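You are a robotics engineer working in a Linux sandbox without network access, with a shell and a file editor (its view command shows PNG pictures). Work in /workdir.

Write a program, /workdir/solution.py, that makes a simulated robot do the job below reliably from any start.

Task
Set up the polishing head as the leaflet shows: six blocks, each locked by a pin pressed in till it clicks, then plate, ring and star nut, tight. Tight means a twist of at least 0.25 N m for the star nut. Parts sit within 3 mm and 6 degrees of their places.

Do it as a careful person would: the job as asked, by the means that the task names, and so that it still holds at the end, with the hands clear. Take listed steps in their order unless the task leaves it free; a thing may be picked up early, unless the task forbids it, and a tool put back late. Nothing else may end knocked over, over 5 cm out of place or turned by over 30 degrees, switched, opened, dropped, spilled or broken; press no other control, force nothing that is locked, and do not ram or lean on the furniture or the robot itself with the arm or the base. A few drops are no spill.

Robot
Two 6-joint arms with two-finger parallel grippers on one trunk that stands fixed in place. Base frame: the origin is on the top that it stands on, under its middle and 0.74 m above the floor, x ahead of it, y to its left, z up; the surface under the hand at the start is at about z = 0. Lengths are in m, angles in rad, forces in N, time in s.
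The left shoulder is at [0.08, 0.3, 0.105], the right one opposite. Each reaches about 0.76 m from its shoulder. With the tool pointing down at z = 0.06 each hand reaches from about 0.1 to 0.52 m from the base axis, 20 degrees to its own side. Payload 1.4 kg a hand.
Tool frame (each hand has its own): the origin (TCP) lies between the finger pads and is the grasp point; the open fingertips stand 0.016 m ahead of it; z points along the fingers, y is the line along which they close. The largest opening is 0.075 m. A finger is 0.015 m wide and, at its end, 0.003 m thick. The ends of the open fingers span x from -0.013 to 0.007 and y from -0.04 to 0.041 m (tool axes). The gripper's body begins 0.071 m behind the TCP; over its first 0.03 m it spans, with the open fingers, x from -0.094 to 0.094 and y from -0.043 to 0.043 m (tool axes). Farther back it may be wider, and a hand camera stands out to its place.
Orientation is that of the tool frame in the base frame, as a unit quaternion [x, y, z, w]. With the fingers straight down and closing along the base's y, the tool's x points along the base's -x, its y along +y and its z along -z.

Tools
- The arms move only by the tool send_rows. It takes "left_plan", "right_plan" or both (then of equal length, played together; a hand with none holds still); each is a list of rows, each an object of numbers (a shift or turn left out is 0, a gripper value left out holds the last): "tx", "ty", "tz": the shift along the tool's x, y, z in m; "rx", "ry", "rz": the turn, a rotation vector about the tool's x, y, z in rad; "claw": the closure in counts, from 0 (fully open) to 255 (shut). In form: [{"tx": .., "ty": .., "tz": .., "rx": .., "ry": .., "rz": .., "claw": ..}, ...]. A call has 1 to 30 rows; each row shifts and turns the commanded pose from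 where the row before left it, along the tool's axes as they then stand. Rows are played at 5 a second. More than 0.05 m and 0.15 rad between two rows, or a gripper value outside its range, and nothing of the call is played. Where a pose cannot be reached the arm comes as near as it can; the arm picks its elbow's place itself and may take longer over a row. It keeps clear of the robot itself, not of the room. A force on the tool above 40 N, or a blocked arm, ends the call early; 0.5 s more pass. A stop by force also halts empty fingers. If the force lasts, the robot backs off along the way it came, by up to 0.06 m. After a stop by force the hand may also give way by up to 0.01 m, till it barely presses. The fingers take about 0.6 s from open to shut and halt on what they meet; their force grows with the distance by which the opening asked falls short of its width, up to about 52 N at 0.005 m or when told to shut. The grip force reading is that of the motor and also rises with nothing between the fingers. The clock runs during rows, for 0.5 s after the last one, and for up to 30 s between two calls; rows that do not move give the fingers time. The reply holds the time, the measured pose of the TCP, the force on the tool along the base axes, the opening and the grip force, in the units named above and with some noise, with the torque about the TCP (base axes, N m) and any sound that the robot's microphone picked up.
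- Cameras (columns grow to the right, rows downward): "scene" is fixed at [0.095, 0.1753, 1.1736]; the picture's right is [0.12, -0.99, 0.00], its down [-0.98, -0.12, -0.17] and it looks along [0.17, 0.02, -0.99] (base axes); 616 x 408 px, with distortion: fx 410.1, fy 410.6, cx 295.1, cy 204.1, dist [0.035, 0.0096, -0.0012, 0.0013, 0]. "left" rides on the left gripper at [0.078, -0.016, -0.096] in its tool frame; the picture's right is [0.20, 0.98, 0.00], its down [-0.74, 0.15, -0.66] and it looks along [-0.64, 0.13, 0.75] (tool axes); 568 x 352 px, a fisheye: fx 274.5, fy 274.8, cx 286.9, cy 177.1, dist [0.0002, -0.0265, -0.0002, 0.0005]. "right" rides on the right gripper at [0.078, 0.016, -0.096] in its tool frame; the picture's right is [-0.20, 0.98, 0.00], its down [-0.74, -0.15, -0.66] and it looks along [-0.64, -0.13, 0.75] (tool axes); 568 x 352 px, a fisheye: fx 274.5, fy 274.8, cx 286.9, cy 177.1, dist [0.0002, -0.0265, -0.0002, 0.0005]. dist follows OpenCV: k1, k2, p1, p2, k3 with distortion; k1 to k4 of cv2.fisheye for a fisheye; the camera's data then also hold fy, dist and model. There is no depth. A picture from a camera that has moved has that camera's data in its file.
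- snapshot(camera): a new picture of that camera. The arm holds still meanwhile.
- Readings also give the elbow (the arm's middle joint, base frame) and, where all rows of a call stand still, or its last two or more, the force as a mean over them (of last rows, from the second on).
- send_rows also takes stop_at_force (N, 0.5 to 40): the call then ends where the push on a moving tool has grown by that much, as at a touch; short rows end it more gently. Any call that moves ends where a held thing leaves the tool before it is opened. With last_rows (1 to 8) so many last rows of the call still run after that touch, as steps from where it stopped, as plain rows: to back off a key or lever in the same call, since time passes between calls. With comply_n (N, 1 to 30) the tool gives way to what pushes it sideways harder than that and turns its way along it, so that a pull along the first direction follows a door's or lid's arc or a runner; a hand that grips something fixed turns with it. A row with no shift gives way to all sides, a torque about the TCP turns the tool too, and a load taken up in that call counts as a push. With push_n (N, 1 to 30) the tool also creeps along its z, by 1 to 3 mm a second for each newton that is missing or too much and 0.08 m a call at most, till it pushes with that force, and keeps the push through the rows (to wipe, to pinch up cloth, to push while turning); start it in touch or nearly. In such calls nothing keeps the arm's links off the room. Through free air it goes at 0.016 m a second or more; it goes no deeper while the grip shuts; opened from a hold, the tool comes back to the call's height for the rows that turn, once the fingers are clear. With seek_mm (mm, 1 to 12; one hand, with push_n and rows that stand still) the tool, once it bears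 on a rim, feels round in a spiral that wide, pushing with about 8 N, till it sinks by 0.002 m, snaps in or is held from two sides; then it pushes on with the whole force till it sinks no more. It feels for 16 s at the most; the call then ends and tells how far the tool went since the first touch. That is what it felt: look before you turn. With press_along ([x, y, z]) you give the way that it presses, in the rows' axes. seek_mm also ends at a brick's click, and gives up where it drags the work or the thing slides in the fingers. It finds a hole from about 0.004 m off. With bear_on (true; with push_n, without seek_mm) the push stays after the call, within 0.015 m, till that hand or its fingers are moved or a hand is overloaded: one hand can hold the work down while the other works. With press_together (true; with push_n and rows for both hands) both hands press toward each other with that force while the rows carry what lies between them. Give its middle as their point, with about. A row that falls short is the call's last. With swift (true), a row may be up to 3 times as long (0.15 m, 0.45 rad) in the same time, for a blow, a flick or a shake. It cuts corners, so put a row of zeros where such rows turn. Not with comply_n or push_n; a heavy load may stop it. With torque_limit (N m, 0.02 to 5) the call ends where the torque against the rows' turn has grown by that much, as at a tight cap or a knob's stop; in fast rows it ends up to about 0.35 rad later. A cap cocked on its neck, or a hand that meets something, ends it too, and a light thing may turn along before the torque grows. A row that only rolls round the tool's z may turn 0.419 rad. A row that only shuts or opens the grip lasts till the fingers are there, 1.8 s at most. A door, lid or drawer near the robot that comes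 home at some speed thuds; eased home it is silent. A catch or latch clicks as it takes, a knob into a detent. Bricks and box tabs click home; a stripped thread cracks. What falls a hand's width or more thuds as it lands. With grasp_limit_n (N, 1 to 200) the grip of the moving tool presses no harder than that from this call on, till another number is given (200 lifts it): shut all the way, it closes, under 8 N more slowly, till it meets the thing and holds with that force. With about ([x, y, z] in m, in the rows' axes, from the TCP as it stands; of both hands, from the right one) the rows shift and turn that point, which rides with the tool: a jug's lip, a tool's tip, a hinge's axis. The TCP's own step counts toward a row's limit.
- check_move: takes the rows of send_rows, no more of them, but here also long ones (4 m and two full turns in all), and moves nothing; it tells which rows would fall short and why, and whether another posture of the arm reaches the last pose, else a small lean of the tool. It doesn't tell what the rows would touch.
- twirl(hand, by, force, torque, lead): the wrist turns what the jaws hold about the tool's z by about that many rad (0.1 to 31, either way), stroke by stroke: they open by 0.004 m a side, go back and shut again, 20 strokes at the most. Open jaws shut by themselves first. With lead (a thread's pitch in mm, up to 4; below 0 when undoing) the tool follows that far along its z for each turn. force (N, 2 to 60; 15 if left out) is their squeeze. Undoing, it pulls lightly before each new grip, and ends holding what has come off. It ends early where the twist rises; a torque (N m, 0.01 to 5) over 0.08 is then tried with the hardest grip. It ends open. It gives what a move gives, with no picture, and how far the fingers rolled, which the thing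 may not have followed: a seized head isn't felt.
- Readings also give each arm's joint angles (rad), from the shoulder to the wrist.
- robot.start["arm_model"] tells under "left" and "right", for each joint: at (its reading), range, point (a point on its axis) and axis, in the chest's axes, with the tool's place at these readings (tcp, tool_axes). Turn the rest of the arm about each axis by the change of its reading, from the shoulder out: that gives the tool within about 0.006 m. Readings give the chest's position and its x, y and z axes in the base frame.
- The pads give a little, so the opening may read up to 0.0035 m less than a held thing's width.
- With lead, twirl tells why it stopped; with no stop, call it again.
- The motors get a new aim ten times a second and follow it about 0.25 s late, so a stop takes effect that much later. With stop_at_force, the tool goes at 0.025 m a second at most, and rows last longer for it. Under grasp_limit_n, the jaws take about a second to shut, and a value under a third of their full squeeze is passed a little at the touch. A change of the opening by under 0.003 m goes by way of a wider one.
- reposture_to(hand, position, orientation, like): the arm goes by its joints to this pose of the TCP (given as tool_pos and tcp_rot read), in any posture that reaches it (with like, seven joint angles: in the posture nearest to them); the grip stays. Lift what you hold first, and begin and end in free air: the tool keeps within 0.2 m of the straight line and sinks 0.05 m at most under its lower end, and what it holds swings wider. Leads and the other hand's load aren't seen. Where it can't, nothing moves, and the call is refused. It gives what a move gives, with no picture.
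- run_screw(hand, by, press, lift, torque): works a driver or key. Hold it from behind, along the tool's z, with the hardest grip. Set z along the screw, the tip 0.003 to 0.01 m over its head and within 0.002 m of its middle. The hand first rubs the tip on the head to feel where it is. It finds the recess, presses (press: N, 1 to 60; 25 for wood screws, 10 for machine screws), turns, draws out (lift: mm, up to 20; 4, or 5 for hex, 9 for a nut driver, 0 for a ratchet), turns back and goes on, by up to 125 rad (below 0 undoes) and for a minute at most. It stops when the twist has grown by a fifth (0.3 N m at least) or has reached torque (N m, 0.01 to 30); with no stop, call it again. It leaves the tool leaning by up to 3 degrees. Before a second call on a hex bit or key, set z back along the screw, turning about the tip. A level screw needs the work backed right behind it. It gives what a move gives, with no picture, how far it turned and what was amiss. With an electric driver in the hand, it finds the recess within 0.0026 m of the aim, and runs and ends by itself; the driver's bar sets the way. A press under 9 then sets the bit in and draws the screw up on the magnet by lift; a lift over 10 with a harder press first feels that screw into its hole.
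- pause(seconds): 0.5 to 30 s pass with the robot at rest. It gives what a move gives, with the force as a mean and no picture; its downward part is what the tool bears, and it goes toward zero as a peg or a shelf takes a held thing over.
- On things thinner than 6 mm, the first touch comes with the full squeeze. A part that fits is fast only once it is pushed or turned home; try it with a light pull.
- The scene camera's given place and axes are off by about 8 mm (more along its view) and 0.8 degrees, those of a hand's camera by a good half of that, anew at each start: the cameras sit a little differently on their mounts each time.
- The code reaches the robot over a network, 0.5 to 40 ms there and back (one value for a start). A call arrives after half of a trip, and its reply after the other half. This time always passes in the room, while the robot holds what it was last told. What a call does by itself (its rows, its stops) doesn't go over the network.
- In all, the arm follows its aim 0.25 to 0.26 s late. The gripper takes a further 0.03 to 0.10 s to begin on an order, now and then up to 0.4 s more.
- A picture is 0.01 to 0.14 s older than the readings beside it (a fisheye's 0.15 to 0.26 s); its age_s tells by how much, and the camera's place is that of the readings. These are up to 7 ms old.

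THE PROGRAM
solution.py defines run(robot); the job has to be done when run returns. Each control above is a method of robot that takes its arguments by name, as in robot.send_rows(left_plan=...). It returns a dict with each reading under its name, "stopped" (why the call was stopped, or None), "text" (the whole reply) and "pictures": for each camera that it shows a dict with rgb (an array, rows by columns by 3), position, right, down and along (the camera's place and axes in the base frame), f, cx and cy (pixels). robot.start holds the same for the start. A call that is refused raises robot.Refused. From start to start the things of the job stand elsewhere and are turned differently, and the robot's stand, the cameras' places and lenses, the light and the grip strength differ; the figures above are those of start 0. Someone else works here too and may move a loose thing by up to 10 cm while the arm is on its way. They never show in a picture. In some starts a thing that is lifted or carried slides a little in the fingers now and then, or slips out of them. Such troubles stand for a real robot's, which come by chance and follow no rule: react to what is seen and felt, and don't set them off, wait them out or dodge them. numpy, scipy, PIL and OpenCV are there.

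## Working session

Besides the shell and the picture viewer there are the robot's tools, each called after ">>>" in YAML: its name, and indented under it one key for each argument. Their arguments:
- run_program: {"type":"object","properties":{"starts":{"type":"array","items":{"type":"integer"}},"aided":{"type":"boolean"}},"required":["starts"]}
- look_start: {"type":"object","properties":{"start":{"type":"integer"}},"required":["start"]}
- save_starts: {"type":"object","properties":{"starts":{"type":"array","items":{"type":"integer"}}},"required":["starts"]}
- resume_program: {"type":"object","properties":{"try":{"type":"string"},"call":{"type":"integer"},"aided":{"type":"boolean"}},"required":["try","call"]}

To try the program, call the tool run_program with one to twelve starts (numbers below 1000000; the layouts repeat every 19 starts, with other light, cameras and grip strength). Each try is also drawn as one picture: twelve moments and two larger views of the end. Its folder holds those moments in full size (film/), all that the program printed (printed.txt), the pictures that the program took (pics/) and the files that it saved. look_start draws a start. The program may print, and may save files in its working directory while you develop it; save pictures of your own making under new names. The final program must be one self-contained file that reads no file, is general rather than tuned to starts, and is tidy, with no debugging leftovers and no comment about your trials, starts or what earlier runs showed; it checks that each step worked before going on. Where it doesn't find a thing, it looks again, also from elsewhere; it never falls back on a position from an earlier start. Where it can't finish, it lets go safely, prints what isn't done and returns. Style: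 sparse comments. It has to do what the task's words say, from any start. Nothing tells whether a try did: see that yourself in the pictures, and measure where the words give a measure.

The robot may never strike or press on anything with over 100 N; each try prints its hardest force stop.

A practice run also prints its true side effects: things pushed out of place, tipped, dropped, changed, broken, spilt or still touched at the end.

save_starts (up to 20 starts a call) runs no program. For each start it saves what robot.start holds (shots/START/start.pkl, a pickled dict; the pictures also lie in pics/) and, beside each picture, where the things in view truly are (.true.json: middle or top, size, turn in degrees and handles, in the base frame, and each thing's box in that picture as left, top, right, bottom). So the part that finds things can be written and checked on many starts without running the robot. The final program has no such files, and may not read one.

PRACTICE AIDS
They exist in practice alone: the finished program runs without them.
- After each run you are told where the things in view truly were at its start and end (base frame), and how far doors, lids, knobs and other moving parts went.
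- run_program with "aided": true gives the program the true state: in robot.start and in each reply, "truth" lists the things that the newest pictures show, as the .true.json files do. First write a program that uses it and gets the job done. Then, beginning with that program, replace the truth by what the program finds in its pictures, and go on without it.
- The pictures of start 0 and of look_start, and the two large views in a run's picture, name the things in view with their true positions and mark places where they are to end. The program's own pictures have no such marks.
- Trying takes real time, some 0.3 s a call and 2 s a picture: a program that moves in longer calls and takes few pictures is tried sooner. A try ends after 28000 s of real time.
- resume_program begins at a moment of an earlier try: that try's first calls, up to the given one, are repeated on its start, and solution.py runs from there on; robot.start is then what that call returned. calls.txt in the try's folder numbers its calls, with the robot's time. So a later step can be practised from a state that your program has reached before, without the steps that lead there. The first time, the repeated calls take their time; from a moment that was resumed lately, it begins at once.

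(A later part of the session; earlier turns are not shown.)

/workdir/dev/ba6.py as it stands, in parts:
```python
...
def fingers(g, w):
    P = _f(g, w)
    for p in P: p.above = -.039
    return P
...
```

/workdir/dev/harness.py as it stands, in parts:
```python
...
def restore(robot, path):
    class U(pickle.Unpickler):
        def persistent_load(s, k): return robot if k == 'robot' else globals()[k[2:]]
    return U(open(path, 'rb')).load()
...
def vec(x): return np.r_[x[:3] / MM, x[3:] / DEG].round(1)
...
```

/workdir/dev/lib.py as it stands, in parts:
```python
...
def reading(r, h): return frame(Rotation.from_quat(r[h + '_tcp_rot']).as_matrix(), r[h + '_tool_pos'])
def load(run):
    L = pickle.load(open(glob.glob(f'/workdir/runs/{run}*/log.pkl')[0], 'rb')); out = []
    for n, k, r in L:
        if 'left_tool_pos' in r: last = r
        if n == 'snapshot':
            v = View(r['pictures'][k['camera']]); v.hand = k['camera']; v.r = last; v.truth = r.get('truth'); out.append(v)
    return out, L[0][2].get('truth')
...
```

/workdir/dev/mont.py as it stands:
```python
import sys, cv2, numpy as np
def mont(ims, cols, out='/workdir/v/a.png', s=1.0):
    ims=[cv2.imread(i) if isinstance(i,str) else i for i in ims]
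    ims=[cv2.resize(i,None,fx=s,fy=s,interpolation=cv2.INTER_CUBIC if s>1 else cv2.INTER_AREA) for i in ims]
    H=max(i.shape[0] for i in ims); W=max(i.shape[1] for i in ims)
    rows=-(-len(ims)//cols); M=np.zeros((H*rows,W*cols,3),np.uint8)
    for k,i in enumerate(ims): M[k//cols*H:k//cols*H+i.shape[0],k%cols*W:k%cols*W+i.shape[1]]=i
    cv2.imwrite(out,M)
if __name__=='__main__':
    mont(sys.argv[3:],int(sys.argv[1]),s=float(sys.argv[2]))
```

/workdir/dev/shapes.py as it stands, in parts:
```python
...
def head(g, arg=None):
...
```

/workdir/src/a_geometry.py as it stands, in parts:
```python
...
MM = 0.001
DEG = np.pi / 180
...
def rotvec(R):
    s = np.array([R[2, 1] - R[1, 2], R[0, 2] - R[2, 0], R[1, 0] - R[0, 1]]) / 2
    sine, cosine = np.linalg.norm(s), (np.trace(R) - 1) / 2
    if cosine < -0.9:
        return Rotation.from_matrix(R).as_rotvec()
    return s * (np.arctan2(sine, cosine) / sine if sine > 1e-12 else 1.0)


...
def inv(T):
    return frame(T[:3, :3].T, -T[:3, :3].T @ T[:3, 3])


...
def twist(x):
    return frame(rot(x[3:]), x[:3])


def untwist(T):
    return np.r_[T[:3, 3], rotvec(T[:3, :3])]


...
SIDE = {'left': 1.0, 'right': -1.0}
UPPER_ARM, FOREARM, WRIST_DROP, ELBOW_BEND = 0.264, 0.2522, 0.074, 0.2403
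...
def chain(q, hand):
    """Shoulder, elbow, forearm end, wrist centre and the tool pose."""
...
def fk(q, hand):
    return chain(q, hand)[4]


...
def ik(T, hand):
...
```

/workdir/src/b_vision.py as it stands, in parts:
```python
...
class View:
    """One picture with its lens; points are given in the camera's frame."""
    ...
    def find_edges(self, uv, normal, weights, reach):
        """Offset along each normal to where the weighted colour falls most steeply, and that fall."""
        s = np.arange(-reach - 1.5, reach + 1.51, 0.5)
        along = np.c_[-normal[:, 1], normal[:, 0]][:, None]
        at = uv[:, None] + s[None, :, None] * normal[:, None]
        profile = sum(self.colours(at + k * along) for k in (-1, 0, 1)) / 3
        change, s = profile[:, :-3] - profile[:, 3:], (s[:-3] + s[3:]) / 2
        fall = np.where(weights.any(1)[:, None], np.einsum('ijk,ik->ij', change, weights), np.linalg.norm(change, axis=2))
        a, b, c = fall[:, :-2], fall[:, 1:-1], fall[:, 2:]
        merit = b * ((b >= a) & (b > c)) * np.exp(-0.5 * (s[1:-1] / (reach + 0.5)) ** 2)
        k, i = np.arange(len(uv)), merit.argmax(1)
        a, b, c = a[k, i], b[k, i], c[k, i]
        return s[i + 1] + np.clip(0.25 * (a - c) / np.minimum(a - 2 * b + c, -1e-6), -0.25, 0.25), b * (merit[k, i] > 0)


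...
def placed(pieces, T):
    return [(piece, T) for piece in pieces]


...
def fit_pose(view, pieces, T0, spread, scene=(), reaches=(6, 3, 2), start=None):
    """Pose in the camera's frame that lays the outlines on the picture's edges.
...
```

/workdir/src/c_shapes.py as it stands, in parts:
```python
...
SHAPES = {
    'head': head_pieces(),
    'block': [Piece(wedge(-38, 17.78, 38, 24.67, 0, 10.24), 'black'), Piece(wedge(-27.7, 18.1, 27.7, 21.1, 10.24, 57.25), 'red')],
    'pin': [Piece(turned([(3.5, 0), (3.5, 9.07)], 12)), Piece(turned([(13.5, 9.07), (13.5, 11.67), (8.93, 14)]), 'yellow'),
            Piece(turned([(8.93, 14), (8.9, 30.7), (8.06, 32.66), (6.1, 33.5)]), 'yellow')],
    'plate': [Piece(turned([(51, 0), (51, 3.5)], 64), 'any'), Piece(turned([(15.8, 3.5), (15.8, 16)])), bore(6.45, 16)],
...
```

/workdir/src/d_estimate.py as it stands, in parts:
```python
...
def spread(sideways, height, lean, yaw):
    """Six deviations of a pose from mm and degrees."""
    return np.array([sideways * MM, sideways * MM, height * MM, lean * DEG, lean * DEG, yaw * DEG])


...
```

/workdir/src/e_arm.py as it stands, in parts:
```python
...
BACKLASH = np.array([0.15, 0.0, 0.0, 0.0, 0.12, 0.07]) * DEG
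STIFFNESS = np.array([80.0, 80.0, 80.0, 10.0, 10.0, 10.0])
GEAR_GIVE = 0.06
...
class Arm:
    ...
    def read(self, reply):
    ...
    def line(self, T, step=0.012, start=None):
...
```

```bash
cd /workdir/dev && cat > k1.py <<'EOF'
from lib import *
import copy
class Rb: pass
RESUME=None; exec(open('harness.py').read())
def rawlog(run): return pickle.load(open(glob.glob(f'/workdir/runs/{run}*/log.pkl')[0], 'rb'))
def pic(r,c): p=dict(r['pictures'][c]); p['rgb']=cv2.imdecode(p['rgb'],1); return p
def qof(r,h):
    a,s=r[h+'_joint angles'],SIDE[h]; return np.array([-s*a[0],a[1],a[3],a[4],s*(a[5]-np.pi/2),s*a[6]])
if __name__=='__main__':
    hs=restore(None,'/workdir/runs/013_start0/state_24.pkl'); hs2=restore(None,'/workdir/runs/014_start0/state_274.pkl'); sc=hs.scene; L=sc.arms['left']
    log=rawlog('014'); cmd=fk(L.command,'left'); out=[]; n=24; held=False; moves=[]
    for name,kw,r in log[1:]:
        n+=1
        if name=='send_rows' and 'left_plan' in kw:
            path=[]
            for row in kw['left_plan']: cmd=cmd@twist(np.array([row.get(k,0) for k in ('tx','ty','tz','rx','ry','rz')])); path.append(ik(cmd,'left'))
            q0=L.q; L.read(r); L.command=ik(cmd,'left'); moves.append(dict(q0=q0,q=L.q,path=np.array(path),held=held,F=L.force))
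        if n==274: held=True
        if name=='snapshot':
            p=pic(r,'left'); v=View(p); cam=L.camera.pose; Z=inv(cam)@sc.head.pose
            others=[(pc,inv(cam)@t.pose) for t in sc.things if t.kind=='block' for pc in t.pieces]+placed(L.fingers.pieces,inv(L.camera.T))
            if held: others+=placed(SHAPES['block'],inv(L.camera.T)@hs2.scene.arms['left'].held.T)
            f=fit_pose(v,SHAPES['head'],Z,spread(8,8,2,2),others,(16,10,6,3,2,2))
            out.append(dict(n=n,q=L.q,cmd=L.command,Z=f.T,info=f.info,share=f.share,count=f.count,held=held,given=v.given,read=reading(L.reply,'left'),age=p.get('age_s'),mv=len(moves)-1))
    pickle.dump((out,moves,L.camera.T,sc.head.pose),open('k1.pkl','wb'))
    print(np.array([o['share'] for o in out]), [o['count'] for o in out])
    M=[inv(o['read'])@o['given'] for o in out]; D=np.array([vec(untwist(inv(M[0])@m)) for m in M]); print(D.std(0),abs(D).max(0)); print([o['age'] for o in out][:10])
EOF
python3 k1.py
```

```text
[0.96 0.95 0.95 0.96 0.96 0.95 0.94 0.95 0.94 0.95 0.94 0.93 0.94 0.94 0.94 0.95 0.94 0.95 0.96 0.96 0.95 0.96 0.96 0.95 0.94 0.94 0.94 0.94 0.94 0.94 0.94 0.93 0.94
 0.94 0.94 0.94 0.93 0.94 0.94 0.93 0.95 0.96 0.95 0.95 0.96 0.95 0.95 0.95 0.97 0.97 0.97 0.97 0.97 0.96 0.96 0.97 0.95 0.95 0.96 0.96 0.96 0.96 0.96 0.96 0.98 0.97
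 0.98 0.98 0.96 0.97 0.97 0.97 0.98 0.98 0.97 0.96 0.98 0.98 0.98 0.98 0.95 0.95 0.96 0.96 0.95 0.95 0.95 0.95 0.95 0.95 0.95 0.95 0.95 0.95 0.95 0.95 0.95 0.94 0.95
 0.94 0.94 0.93 0.94 0.94 0.93 0.93 0.94 0.95 0.95 0.92 0.92 0.94 0.   0.   0.92 0.93 0.91 0.92 0.93 0.94 0.96 0.96 0.97 0.96 0.96 0.96 0.97 0.97 0.94 0.92 0.94 0.94
 0.94 0.93 0.92 0.95 0.95 0.95 0.95 0.97 0.97 0.98 0.94 0.96 0.94 0.94 0.95 0.96 0.96] [423, 420, 426, 455, 451, 430, 401, 416, 399, 429, 404, 404, 436, 407, 408, 411, 445, 416, 422, 429, 453, 454, 461, 461, 398, 406, 417, 409, 391, 362, 359, 379, 413, 415, 416, 422, 425, 444, 444, 412, 451, 446, 458, 457, 442, 466, 461, 468, 472, 472, 475, 482, 480, 479, 481, 465, 425, 422, 399, 401, 417, 393, 390, 420, 476, 476, 479, 475, 487, 459, 453, 449, 454, 490, 493, 485, 437, 459, 465, 442, 459, 441, 406, 406, 450, 451, 413, 393, 510, 493, 500, 498, 493, 493, 496, 486, 452, 476, 458, 416, 422, 429, 433, 435, 424, 430, 433, 431, 422, 405, 404, 440, 0, 0, 175, 177, 191, 186, 172, 196, 189, 238, 229, 200, 233, 240, 225, 226, 287, 279, 286, 311, 292, 286, 281, 262, 272, 265, 271, 283, 276, 275, 259, 295, 255, 249, 293, 300, 296]
[0.42 0.34 0.48 0.07 0.07 0.05] [1.5 1.3 1.3 0.2 0.1 0.2]
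[0.214, 0.213, 0.19, 0.2, 0.21, 0.197, 0.197, 0.207, 0.196, 0.196]
```

```bash
cd /workdir/dev && cat > k2.py <<'EOF'
from lib import *
out,moves,mount,head=pickle.load(open('k1.pkl','rb'))
M=[inv(o['read'])@o['given'] for o in out]; M0=M[0]@twist(np.mean([untwist(inv(M[0])@m) for m in M],0))
for o in out[:24]:
    m=moves[o['mv']]; qg=ik(o['given']@inv(M0),'left'); qr=ik(o['read'],'left')
    print(o['n'],'move',((m['q']-m['q0'])/DEG).round(1),'lag',((o['cmd']-o['q'])/DEG).round(2),'creep',((qg-o['q'])/DEG).round(2),((qr-o['q'])/DEG).round(2))
EOF
python3 k2.py; sed -n 25,40p ../runs/014_start0/calls.txt
```

```text
27 move [ -0.2 -17.3  20.   -8.7   2.5  20.6] lag [-0.17 -0.83  0.89 -0.89  0.48  0.7 ] creep [ 0.18 -0.02  0.01 -0.01 -0.02 -0.13] [ 0.02 -0.03  0.03 -0.08  0.04  0.  ]
29 move [ 0.1  0.1 -0.1 -0.1 -0.5  0.5] lag [-0.09  0.49 -0.99 -0.29 -0.69  0.68] creep [ 0.12  0.02  0.06  0.05  0.02 -0.17] [ 0.02 -0.08  0.15 -0.07  0.02  0.03]
31 move [ 0.1  0.   0.   0.   0.2 -0.6] lag [-0.19 -0.35 -1.06 -0.53  0.36 -0.44] creep [ 0.04 -0.03  0.03  0.02 -0.01 -0.11] [-0.06 -0.01  0.06 -0.02  0.02 -0.06]
33 move [ 0.9  0.  -0.3 -3.5 -0.1 -0.1] lag [ 0.21 -0.35 -0.77 -1.11  0.42 -0.38] creep [ 0.04 -0.01  0.08  0.03  0.03 -0.08] [-0.05  0.02  0.05  0.04  0.02  0.02]
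35 move [ 0.4  0.1  0.4  1.4 -3.   0.3] lag [ 0.55  0.47  0.99  0.89 -0.68  0.22] creep [ 0.13 -0.07  0.05  0.07  0.02 -0.09] [ 0.06 -0.06  0.1  -0.06  0.01 -0.03]
37 move [-1.  -0.5  0.1  1.2  0.4 -0.1] lag [-0.41 -0.88 -1.14  0.79  0.67 -0.2 ] creep [ 0.04 -0.04  0.03 -0.03  0.05 -0.08] [-0.08 -0.03  0.05 -0.12  0.07  0.  ]
39 move [-0.2 -0.3  0.   1.7  0.2 -0.1] lag [-0.19 -0.6  -0.87  0.8   0.45 -0.08] creep [ 0.04 -0.06 -0.02  0.07 -0.04  0.01] [-0.   -0.07  0.   -0.02 -0.1   0.02]
41 move [-0.3 -0.1  0.  -0.1  2.9 -1. ] lag [-0.02 -0.56 -0.59 -0.49  0.62 -0.88] creep [ 0.11 -0.08  0.06  0.01  0.08 -0.13] [ 0.05  0.01 -0.01 -0.02 -0.01 -0.07]
44 move [  2.5   6.9  -2.2 -19.9   9.8  50.5] lag [ 0.54  0.53 -0.93 -1.1   0.67  0.7 ] creep [ 0.09  0.11 -0.16 -0.02 -0.05  0.01] [ 0.07  0.09 -0.04 -0.01 -0.12 -0.03]
46 move [-0.1 -0.1  0.4  0.  -3.6 -2. ] lag [ 0.   -0.33  0.76  0.48 -0.47 -0.38] creep [ 0.07  0.14  0.   -0.1   0.04 -0.03] [-0.    0.04  0.03 -0.    0.16  0.08]
48 move [ 0.9  0.3 -0.3  0.   3.7  2.2] lag [ 0.08  0.51 -1.07 -0.    1.    0.71] creep [ 0.05  0.16 -0.13 -0.05 -0.02 -0.04] [-0.01  0.08  0.01 -0.03  0.02  0.06]
50 move [0.  0.  0.  0.  0.3 0.1] lag [ 0.08  0.51 -1.07 -0.    0.71  0.59] creep [ 0.02  0.21 -0.18 -0.06 -0.03 -0.08] [ 0.02  0.06 -0.   -0.08 -0.12 -0.13]
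52 move [-0.5  0.   0.9  0.1 -1.9 -2.8] lag [-0.41  0.5   0.8   0.84 -0.7  -0.56] creep [ 0.07  0.19 -0.19 -0.04 -0.09 -0.07] [ 0.   -0.03  0.05 -0.08 -0.02  0.02]
54 move [ 1.1  0.  -0.8  0.   0.4  3.5] lag [ 0.38 -0.28 -1.26  0.25  0.61  0.67] creep [ 0.01  0.16 -0.14 -0.08  0.07 -0.  ] [-0.05  0.01  0.05 -0.1   0.11  0.02]
56 move [0.  0.  0.  0.  0.2 0.2] lag [ 0.38 -0.28 -1.26  0.25  0.38  0.13] creep [ 0.01  0.1  -0.08 -0.14 -0.06 -0.  ] [-0.03 -0.01  0.06 -0.16 -0.03  0.04]
58 move [-2.4 -0.1 -0.1 -0.7 -0.2  0. ] lag [-0.22  0.47 -1.38 -0.69  0.22 -0.14] creep [ 0.06  0.17 -0.18  0.04  0.02 -0.06] [ 0.07  0.03  0.08 -0.03 -0.03 -0.01]
61 move [ -7.9  29.  -37.5  24.6   0.4  14. ] lag [-0.11  1.24 -1.26  0.93  0.38  0.37] creep [ 0.03  0.22 -0.22  0.08  0.02 -0.09] [ 0.01  0.02  0.04  0.   -0.01 -0.05]
63 move [-0.7  0.2 -1.  -1.7  2.8  0. ] lag [-0.26 -0.17 -0.71 -1.01  0.83 -0.11] creep [-0.01  0.12 -0.12 -0.03  0.   -0.07] [-0.05  0.03  0.    0.01  0.06  0.02]
65 move [ 0.3  0.   0.   0.3 -1.2  0.3] lag [ 0.35  0.34  0.34  0.8  -0.54  0.28] creep [ 0.    0.16 -0.15 -0.01  0.01 -0.07] [-0.03  0.17 -0.13  0.09  0.04  0.03]
67 move [-0.4  0.   0.   0.  -0.4  0. ] lag [-0.36  0.34  0.34  0.8  -0.14  0.28] creep [ 0.1   0.14 -0.12 -0.    0.01 -0.1 ] [ 0.08 -0.03  0.17 -0.14 -0.04 -0.11]
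69 move [0.2 0.  0.7 2.2 0.2 2.9] lag [ 0.34 -0.8   0.63  0.95  0.23  0.79] creep [ 0.07  0.05 -0.12 -0.03 -0.05  0.03] [ 0.07 -0.04 -0.01 -0.03 -0.12  0.05]
71 move [ 0.2  0.  -0.1 -0.3 -0.3 -2.5] lag [ 0.61 -0.76  0.15 -0.7  -0.82 -0.75] creep [ 0.09  0.11 -0.14  0.02 -0.01 -0.08] [ 0.11 -0.02  0.01  0.02 -0.13 -0.13]
73 move [ 0.2 -0.1  1.  -0.2 -0.3  0. ] lag [ 0.35 -0.71  0.61 -0.47 -0.53  0.59] creep [ 0.05  0.1  -0.1   0.05 -0.01 -0.09] [-0.02  0.12 -0.08  0.12  0.    0.08]
75 move [ 0.7 -0.1 -0.2  0.1 -4.2  0. ] lag [ 0.36 -1.14 -1.57 -0.18 -0.51 -0.35] creep [ 0.06  0.08  0.01 -0.04  0.05 -0.04] [ 0.07 -0.03  0.13 -0.08 -0.03 -0.13]
25 35.0 s check_move
26 36.9 s send_rows
27 37.0 s snapshot
28 38.3 s send_rows
29 38.3 s snapshot
30 39.7 s send_rows
31 39.7 s snapshot
32 41.0 s send_rows
33 41.0 s snapshot
34 42.4 s send_rows
35 42.4 s snapshot
36 43.8 s send_rows
37 43.8 s snapshot
38 45.1 s send_rows
39 45.2 s snapshot
40 46.5 s send_rows
```

```bash
cd /workdir/dev && cat > k3.py <<'EOF'
from lib import *
out,moves,mount,head=pickle.load(open('k1.pkl','rb'))
out=[o for o in out if o['count']>100]
Q=np.array([o['q'] for o in out]); LAG=np.array([o['cmd']-o['q'] for o in out]); HELD=np.array([o['held'] for o in out])
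def grav(q,held):
    # gravity torques for unit masses: upper arm, forearm, wrist, hand (3 com comps), load
    def U(q):
        s,e,f,w,T=chain(q,'left'); return np.array([e[2],f[2],w[2],T[2,0],T[2,1],T[2,2],T[2,3]*held])
    return np.array([(U(q+d)-U(q))/1e-5 for d in 1e-5*np.eye(6)])*9.81
G=np.array([grav(q,h) for q,h in zip(Q,HELD)])
Ws=[]
for o in out:
    N=np.diag(spread(.1,.1,.04,.04)**2); C=np.linalg.inv(o['info'])+N; Ws.append(np.linalg.cholesky(np.linalg.inv(C)).T)
Ws=np.array(Ws)
def resid(D,x):
    Mt=mount@twist(x[:6]); H=head@twist(x[6:12]); 
    return np.array([untwist(inv(o['Z'])@inv(fk(q+d,'left')@Mt)@H) for o,q,d in zip(out,Q,D)])
def tcp_err(D,x):
    Mt=mount@twist(x[:6]); H=head@twist(x[6:12])
    E=[];J=[]
    for o,q,d in zip(out,Q,D):
        A=fk(q+d,'left'); B=H@inv(o['Z'])@inv(Mt); E.append(np.r_[B[:3,3]-A[:3,3],rotvec(B[:3,:3]@A[:3,:3].T)]); J.append(ik(B,'left')-q-d)
    return np.array(E),np.array(J)
def fitm(model,p0,name,scale=None):
    def f(x): return np.r_[np.einsum('ijk,ik->ij',Ws,resid(model(x[12:]),x)).ravel(),x[:6]/spread(2,2,.3,.3),x[6:12]/spread(20,1,.1,5),(x[12:]-p0)/(scale if scale is not None else 10)]
    r=least_squares(f,np.r_[np.zeros(12),p0],loss='soft_l1',x_scale='jac',max_nfev=25); x=r.x
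    E,J=tcp_err(model(x[12:]),x); small=np.array([a['n']+2==b['n'] for a,b in zip(out,out[1:])])
    print(name,'cost',round(r.cost),'rms',vec(E.std(0)),'step rms',(np.diff(E,axis=0)[small].std(0)/[MM,MM,MM,DEG,DEG,DEG]).round(2),'joint',(J.std(0)/DEG).round(2),(np.diff(J,axis=0)[small].std(0)/DEG).round(2)); return x[12:],J,x
if __name__=='__main__':
    def cur(p):
        fore=Q[:,1]+Q[:,2]-ELBOW_BEND; pit=Q[:,1]+Q[:,2]+Q[:,3]-np.pi; S=np.zeros_like(Q); S[:,1:5]=np.c_[(np.sin(Q[:,1])+np.sin(fore)-1)/2,np.sin(fore)-1,np.sin(pit),np.sin(Q[:,4])]*p[6:10]
        return p[:6]*DEG+S-GEAR_GIVE*LAG-BACKLASH*np.tanh(LAG/(.2*DEG))
    p,J,x=fitm(cur,np.zeros(10),'current'); print(p)
    import matplotlib; matplotlib.use('Agg'); import matplotlib.pyplot as plt
    fig,ax=plt.subplots(4,6,figsize=(20,11)); D=cur(p)+J+GEAR_GIVE*0
    for j in range(6):
        ax[0,j].scatter(LAG[:,j]/DEG,D[:,j]/DEG,c=Q[:,j],s=10); ax[1,j].scatter(Q[:,j]/DEG,D[:,j]/DEG,c=LAG[:,j],s=10)
        m=np.array([.5,.5,1,-.03,0,.08,.2]); g=G[:,j]@m; ax[2,j].scatter(g,D[:,j]/DEG,c=LAG[:,j],s=10);ax[3,j].scatter(g+STIFFNESS[j]*LAG[:,j],D[:,j]/DEG,c=HELD,s=10)
    plt.tight_layout(); plt.savefig('/workdir/v/a.png',dpi=80)
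EOF
python3 -c "import matplotlib" ; time python3 k3.py
```

```text
Traceback (most recent call last):
  File "<string>", line 1, in <module>
    import matplotlib
ModuleNotFoundError: No module named 'matplotlib'
Traceback (most recent call last):
  File "/workdir/dev/k3.py", line 33, in <module>
    p,J,x=fitm(cur,np.zeros(10),'current'); print(p)
          ~~~~^^^^^^^^^^^^^^^^^^^^^^^^^^^^
  File "/workdir/dev/k3.py", line 28, in fitm
    print(name,'cost',round(r.cost),'rms',vec(E.std(0)),'step rms',(np.diff(E,axis=0)[small].std(0)/[MM,MM,MM,DEG,DEG,DEG]).round(2),'joint',(J.std(0)/DEG).round(2),(np.diff(J,axis=0)[small].std(0)/DEG).round(2)); return x[12:],J,x
                                          ^^^
NameError: name 'vec' is not defined

real	0m13.069s
user	0m14.703s
sys	0m0.128s
```

```bash
cd /workdir/dev && cat >> lib.py <<'EOF'
def vec(x): return np.r_[x[:3] / MM, x[3:] / DEG].round(2)
def scatter(x, y, c=None, title='', w=330, h=250):
    im = np.full((h, w, 3), 255, np.uint8); x, y = np.asarray(x, float), np.asarray(y, float); c = np.zeros(len(x)) if c is None else np.asarray(c, float)
    f = lambda v, n: (12 + (v - v.min()) / (np.ptp(v) + 1e-12) * (n - 24)).astype(int)
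    col = cv2.applyColorMap(((c - c.min()) / (np.ptp(c) + 1e-12) * 255).astype(np.uint8)[None], cv2.COLORMAP_JET)[0]
    for a, b, k in zip(f(x, w), h - f(y, h - 14), col): cv2.circle(im, (int(a), int(b)), 2, tuple(int(v * .85) for v in k), -1)
    if x.min() < 0 < x.max(): a = int(12 - x.min() / np.ptp(x) * (w - 24)); cv2.line(im, (a, 20), (a, h), (200, 200, 200))
    cv2.putText(im, f'{title} x {x.min():.2f}..{x.max():.2f} y {y.min():.2f}..{y.max():.2f}', (3, 12), 0, .4, (0, 0, 0)); cv2.rectangle(im, (0, 0), (w - 1, h - 1), (0, 0, 0)); return im
EOF
python3 - <<'EOF'
s=open('k3.py').read(); i=s.index('    import matplotlib')
s=s[:i]+'''    D=cur(p)+J; m=np.array([.5,.5,1,-.03,0,.08,.2]); g=G@m
    mont([scatter(LAG[:,j]/DEG,D[:,j]/DEG,Q[:,j],f'lag{j}') for j in range(6)]+[scatter(Q[:,j]/DEG,D[:,j]/DEG,LAG[:,j],f'q{j}') for j in range(6)]+[scatter(g[:,j],D[:,j]/DEG,LAG[:,j],'g') for j in range(6)]+[scatter(g[:,j]+STIFFNESS[j]*LAG[:,j],D[:,j]/DEG,HELD,'tau') for j in range(6)],6)
'''
open('k3.py','w').write(s)
EOF
time python3 k3.py
```

```text
current cost 1951 rms [0.73 0.64 0.35 0.16 0.19 0.18] step rms [1.11 0.9  0.46 0.22 0.27 0.27] joint [0.11 0.12 0.13 0.19 0.15 0.17] [0.15 0.1  0.12 0.27 0.22 0.23]
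[ 0.028  0.75  -0.43  -0.571 -2.101  1.71   0.008  0.075 -0.019 -0.013]
real	0m12.715s
user	0m14.369s
sys	0m0.100s
```

View /workdir/v/a.png

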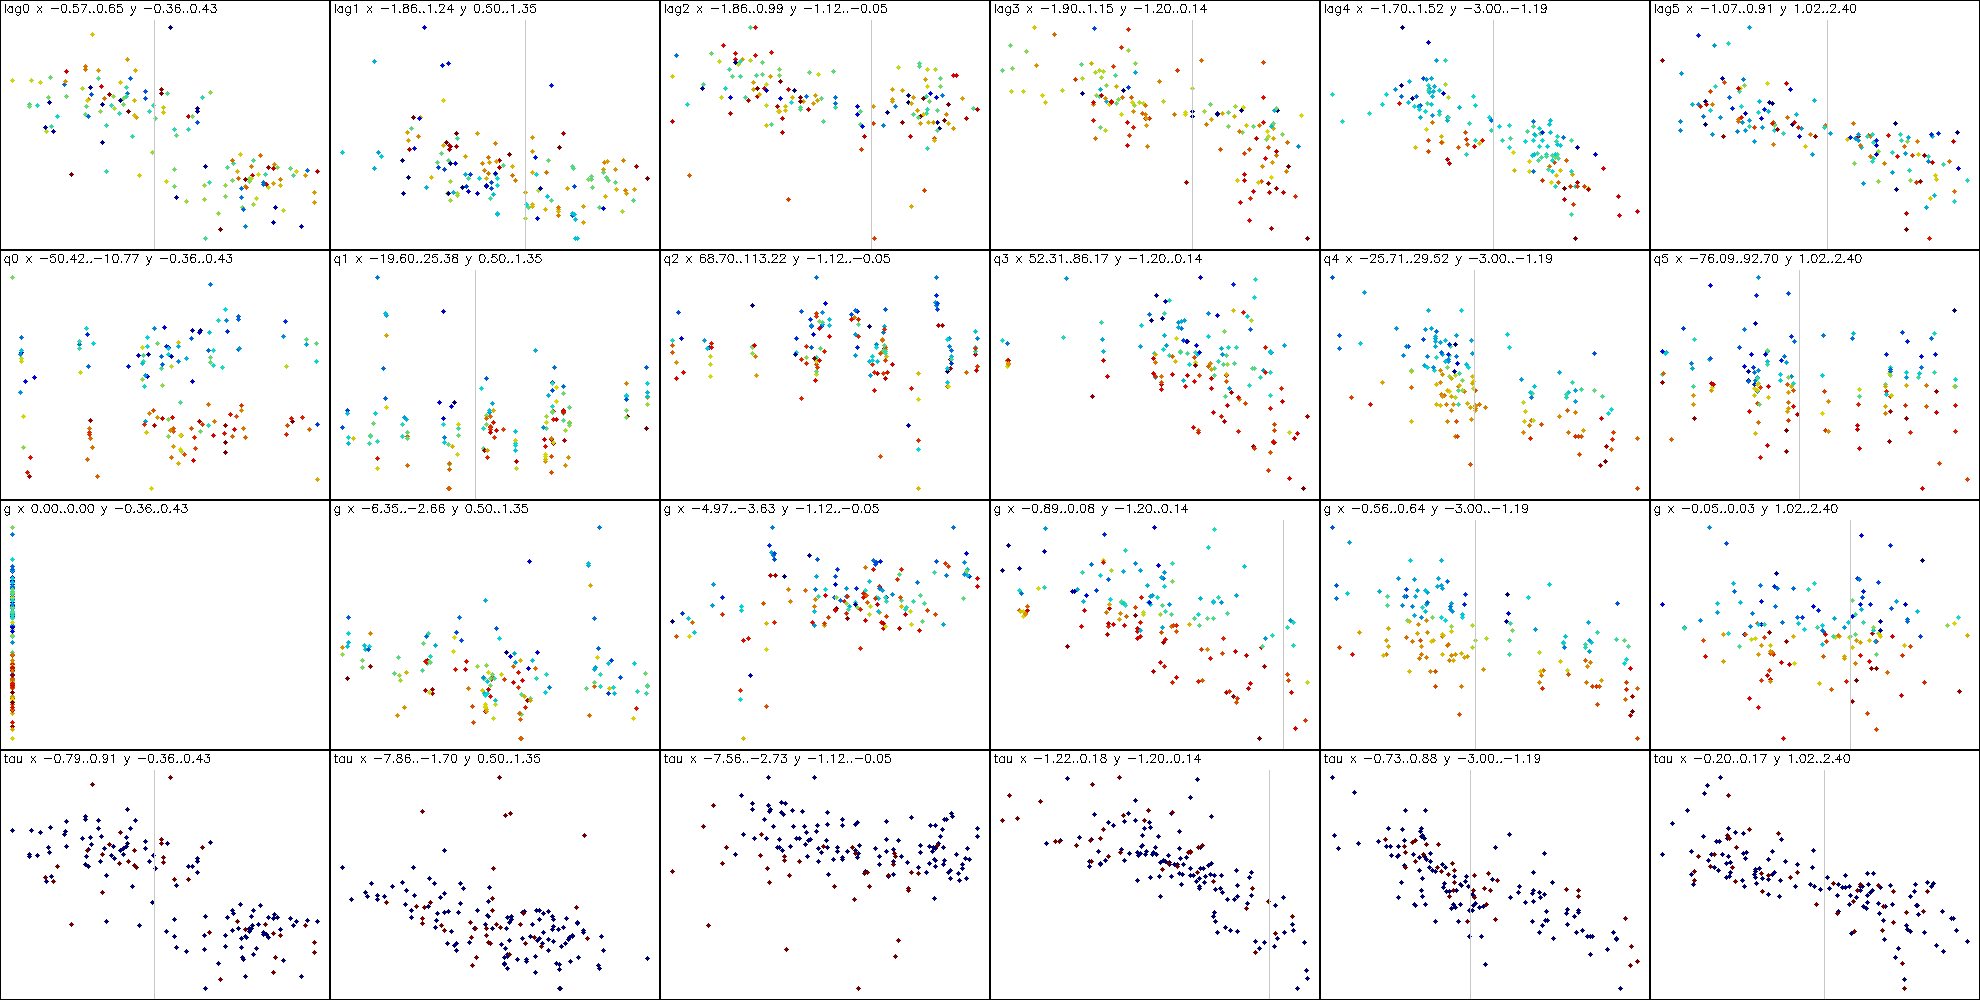

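```bash
cd /workdir/dev && cat > k4.py <<'EOF'
from k3 import *
MV=np.array([moves[o['mv']]['q']-moves[o['mv']]['q0'] for o in out]); small=np.array([len(moves[o['mv']]['path'])==4 for o in out]); MV=MV*small[:,None]
def hyst(b):
    S=[];s=np.zeros(6)
    for m in moves:
        s=np.clip(s+m['q']-m['q0'],-b,b) if len(m['path'])==4 else np.sign(m['path'][-1]-m['q'])*b; S.append(s)
    return np.array([S[o['mv']] for o in out])
def model(p):
    m=np.array([.5,.5,1,p[6],0,p[7],p[8]]); tau=G@m+STIFFNESS*LAG
    return p[:6]*DEG-tau/STIFFNESS*p[9:15]-np.tanh(tau/(STIFFNESS*.15*DEG))*p[15:21]*DEG-MV*p[21:27]
p0=np.r_[np.zeros(6),-.03,.08,.2,np.full(6,.06),np.full(6,.1),np.zeros(6)]
sc=np.r_[np.full(6,10),.02,.03,.2,np.full(6,.1),np.full(6,.2),np.full(6,.2)]
p,J,x=fitm(model,p0,'tau+move',sc); print(p[:6],p[6:9],p[9:15],p[15:21],p[21:])
m=np.array([.5,.5,1,p[6],0,p[7],p[8]]); tau=G@m+STIFFNESS*LAG; D=model(p)+J+MV*p[21:27]
mont([scatter(tau[:,j],D[:,j]/DEG,HELD,f'tau{j}') for j in range(6)]+[scatter(MV[:,j]/DEG,J[:,j]/DEG,LAG[:,j],f'mv{j}') for j in range(6)]+[scatter(Q[:,j]/DEG,J[:,j]/DEG,HELD,'q') for j in range(6)]+[scatter(np.arange(len(J)),J[:,j]/DEG,small,'n') for j in range(6)],6)
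EOF
time python3 k4.py
```

```text
tau+move cost 1153 rms [0.47 0.46 0.37 0.11 0.12 0.15] step rms [0.64 0.6  0.44 0.13 0.15 0.19] joint [0.11 0.11 0.12 0.12 0.11 0.14] [0.13 0.11 0.12 0.13 0.13 0.16]
[-0.105  0.826  0.017 -1.293 -2.086  1.685] [-0.006  0.115 -0.08 ] [0.077 0.05  0.034 0.066 0.102 0.19 ] [0.115 0.1   0.1   0.068 0.068 0.008] [ 0.039 -0.01   0.013  0.074  0.061  0.041]
real	0m27.469s
user	0m29.841s
sys	0m0.143s
```

View /workdir/v/a.png

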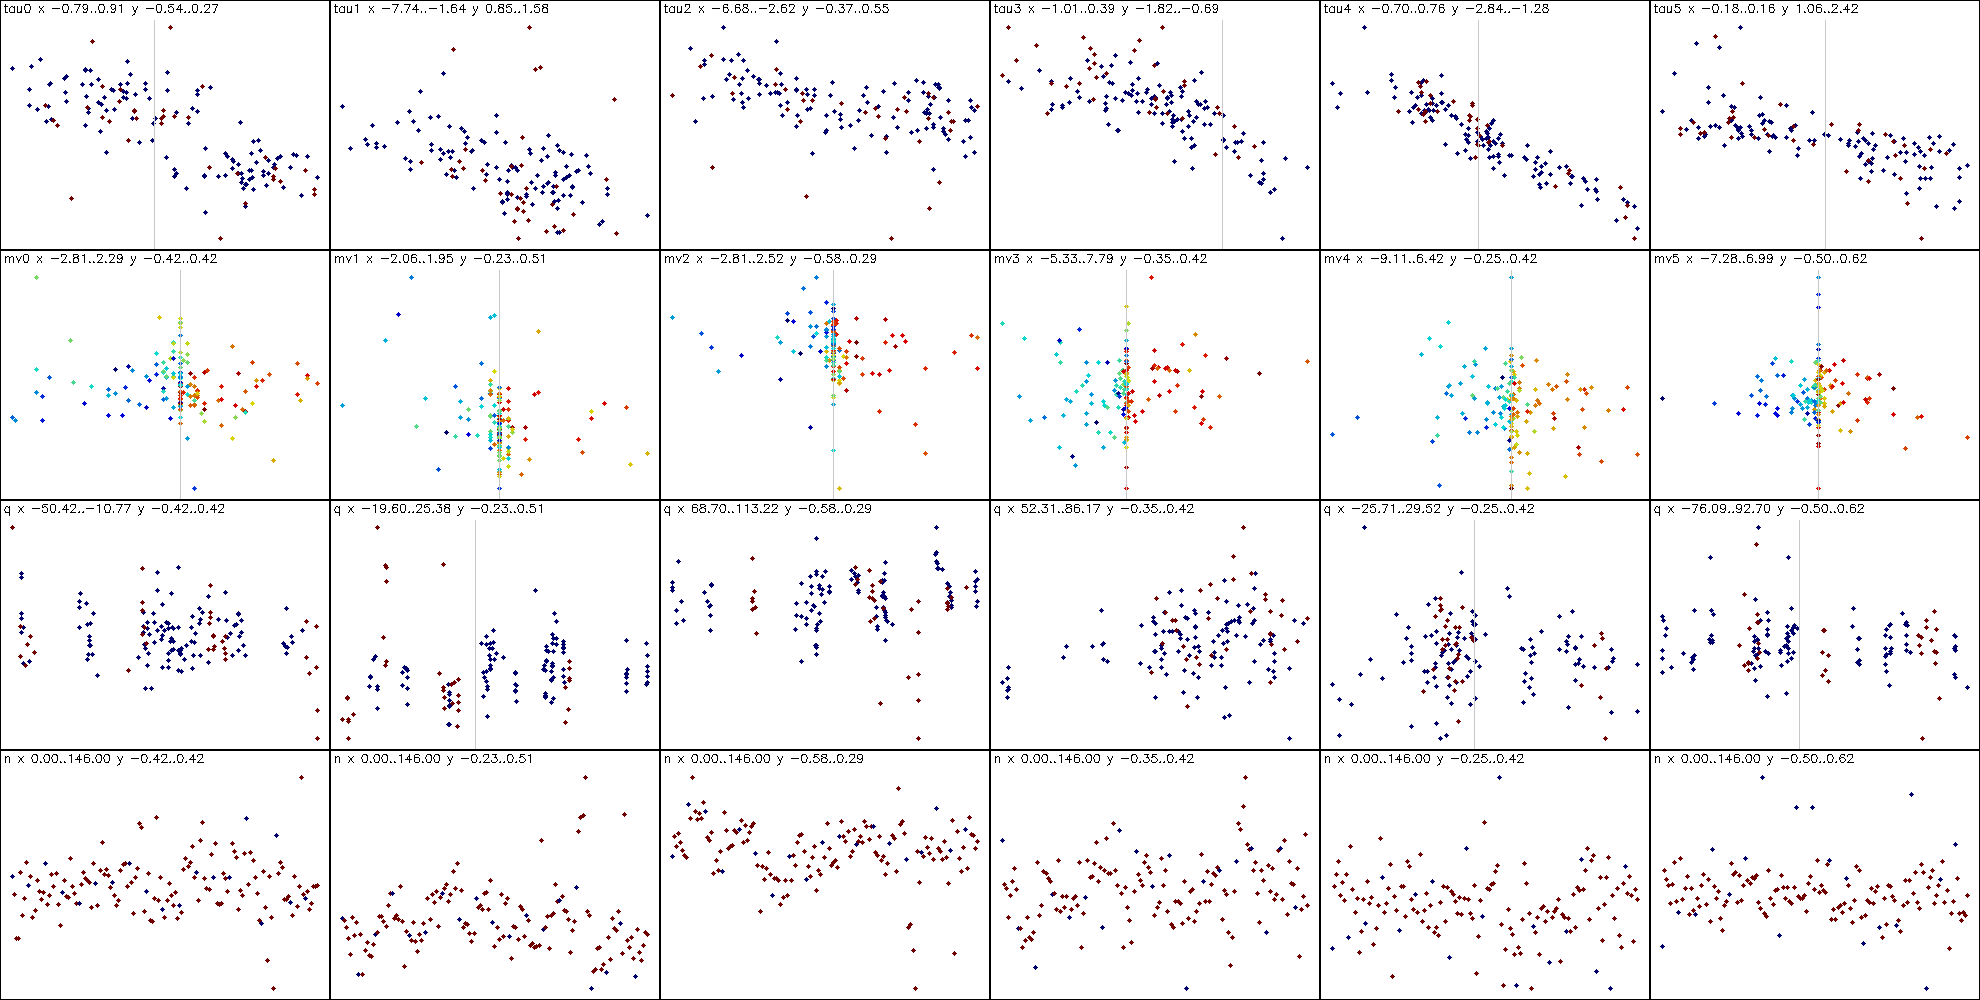

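```bash
cd /workdir/dev && cat > k5.py <<'EOF'
from k3 import *
MV=np.array([moves[o['mv']]['q']-moves[o['mv']]['q0'] for o in out]); small=np.array([len(moves[o['mv']]['path'])==4 for o in out])
g=G@np.array([.5,.5,1,-.006,0,.115,.0])
ims=[]
for j in range(6):
    k=small; ims.append(scatter(np.clip(MV[k,j]/DEG,-3,3),LAG[k,j]/DEG,HELD[k],f'lag/move{j}'))
for j in range(6):
    k=small&(abs(MV[:,j])>.25*DEG); ims.append(scatter(g[k,j],LAG[k,j]/DEG,HELD[k],f'lag/g{j}'))
for j in range(6):
    k=small&(abs(MV[:,j])>.25*DEG); ims.append(scatter(Q[k,j]/DEG,LAG[k,j]/DEG,HELD[k],f'lag/q{j}'))
mont(ims,6)
print(np.c_[Q[::8,1:5]/DEG,(Q[::8,1:4].sum(1)-np.pi)/DEG,g[::8]])
EOF
time python3 k5.py
```

```text
[[-10.084 109.206  72.193   0.126  -8.686   0.     -3.127  -4.034  -0.335  -0.015   0.003]
 [ -3.896 107.086  52.884   9.981 -23.926   0.     -4.148  -4.5    -0.789   0.207  -0.005]
 [ 25.21   69.672  76.891   9.294  -8.227   0.     -6.175  -3.969  -0.302   0.222   0.   ]
 [  0.974 100.096  63.484 -11.906 -15.447   0.     -4.333  -4.245  -0.538  -0.247  -0.004]
 [  6.016  94.825  70.015  18.174  -9.144   0.     -4.563  -4.02   -0.313   0.395   0.001]
 [ 13.121  86.803  73.625  -4.687  -6.451   0.     -5.145  -3.969  -0.266  -0.096  -0.004]
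 [ 11.402  89.611  82.506  -6.807   3.518   0.     -4.672  -3.648   0.059  -0.156  -0.008]
 [ 22.403  74.198  76.891  16.914  -6.508   0.     -5.897  -3.923  -0.241   0.369   0.006]
 [  2.521  98.606  77.177  -6.978  -1.696   0.     -4.048  -3.82   -0.113  -0.143  -0.007]
 [  1.203  99.523  79.297   0.928   0.023   0.     -3.852  -3.744  -0.038  -0.026   0.001]
 [-14.381 112.873  72.193 -19.813  -9.316   0.     -2.726  -4.013  -0.317  -0.424  -0.002]
 [ 10.199  90.413  84.11   -5.088   4.722   0.     -4.488  -3.57    0.135  -0.156  -0.006]
 [ 11.173  88.808  70.187  -1.192  -9.832   0.     -5.081  -4.077  -0.374  -0.031   0.   ]
 [ 10.485  88.98   78.495  24.706  -2.039   0.     -4.709  -3.766  -0.066   0.525  -0.   ]
 [-13.522 103.476  79.813  -2.223 -10.233   0.     -2.779  -3.99   -0.386  -0.031  -0.004]
 [-18.678 108.977  71.219  -4.801 -18.483   0.     -2.588  -4.246  -0.637  -0.111   0.003]
 [ 13.694  80.386  85.027  -3.483  -0.893   0.     -4.934  -3.708  -0.049  -0.013  -0.002]
 [ -4.698  99.007  74.198  23.102 -11.493   0.     -3.6    -4.025  -0.364   0.484  -0.005]
 [ -2.406  97.804  72.422  -9.213 -12.181   0.     -3.892  -4.109  -0.438  -0.204  -0.002]]
real	0m1.572s
user	0m1.485s
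sys	0m0.163s
```

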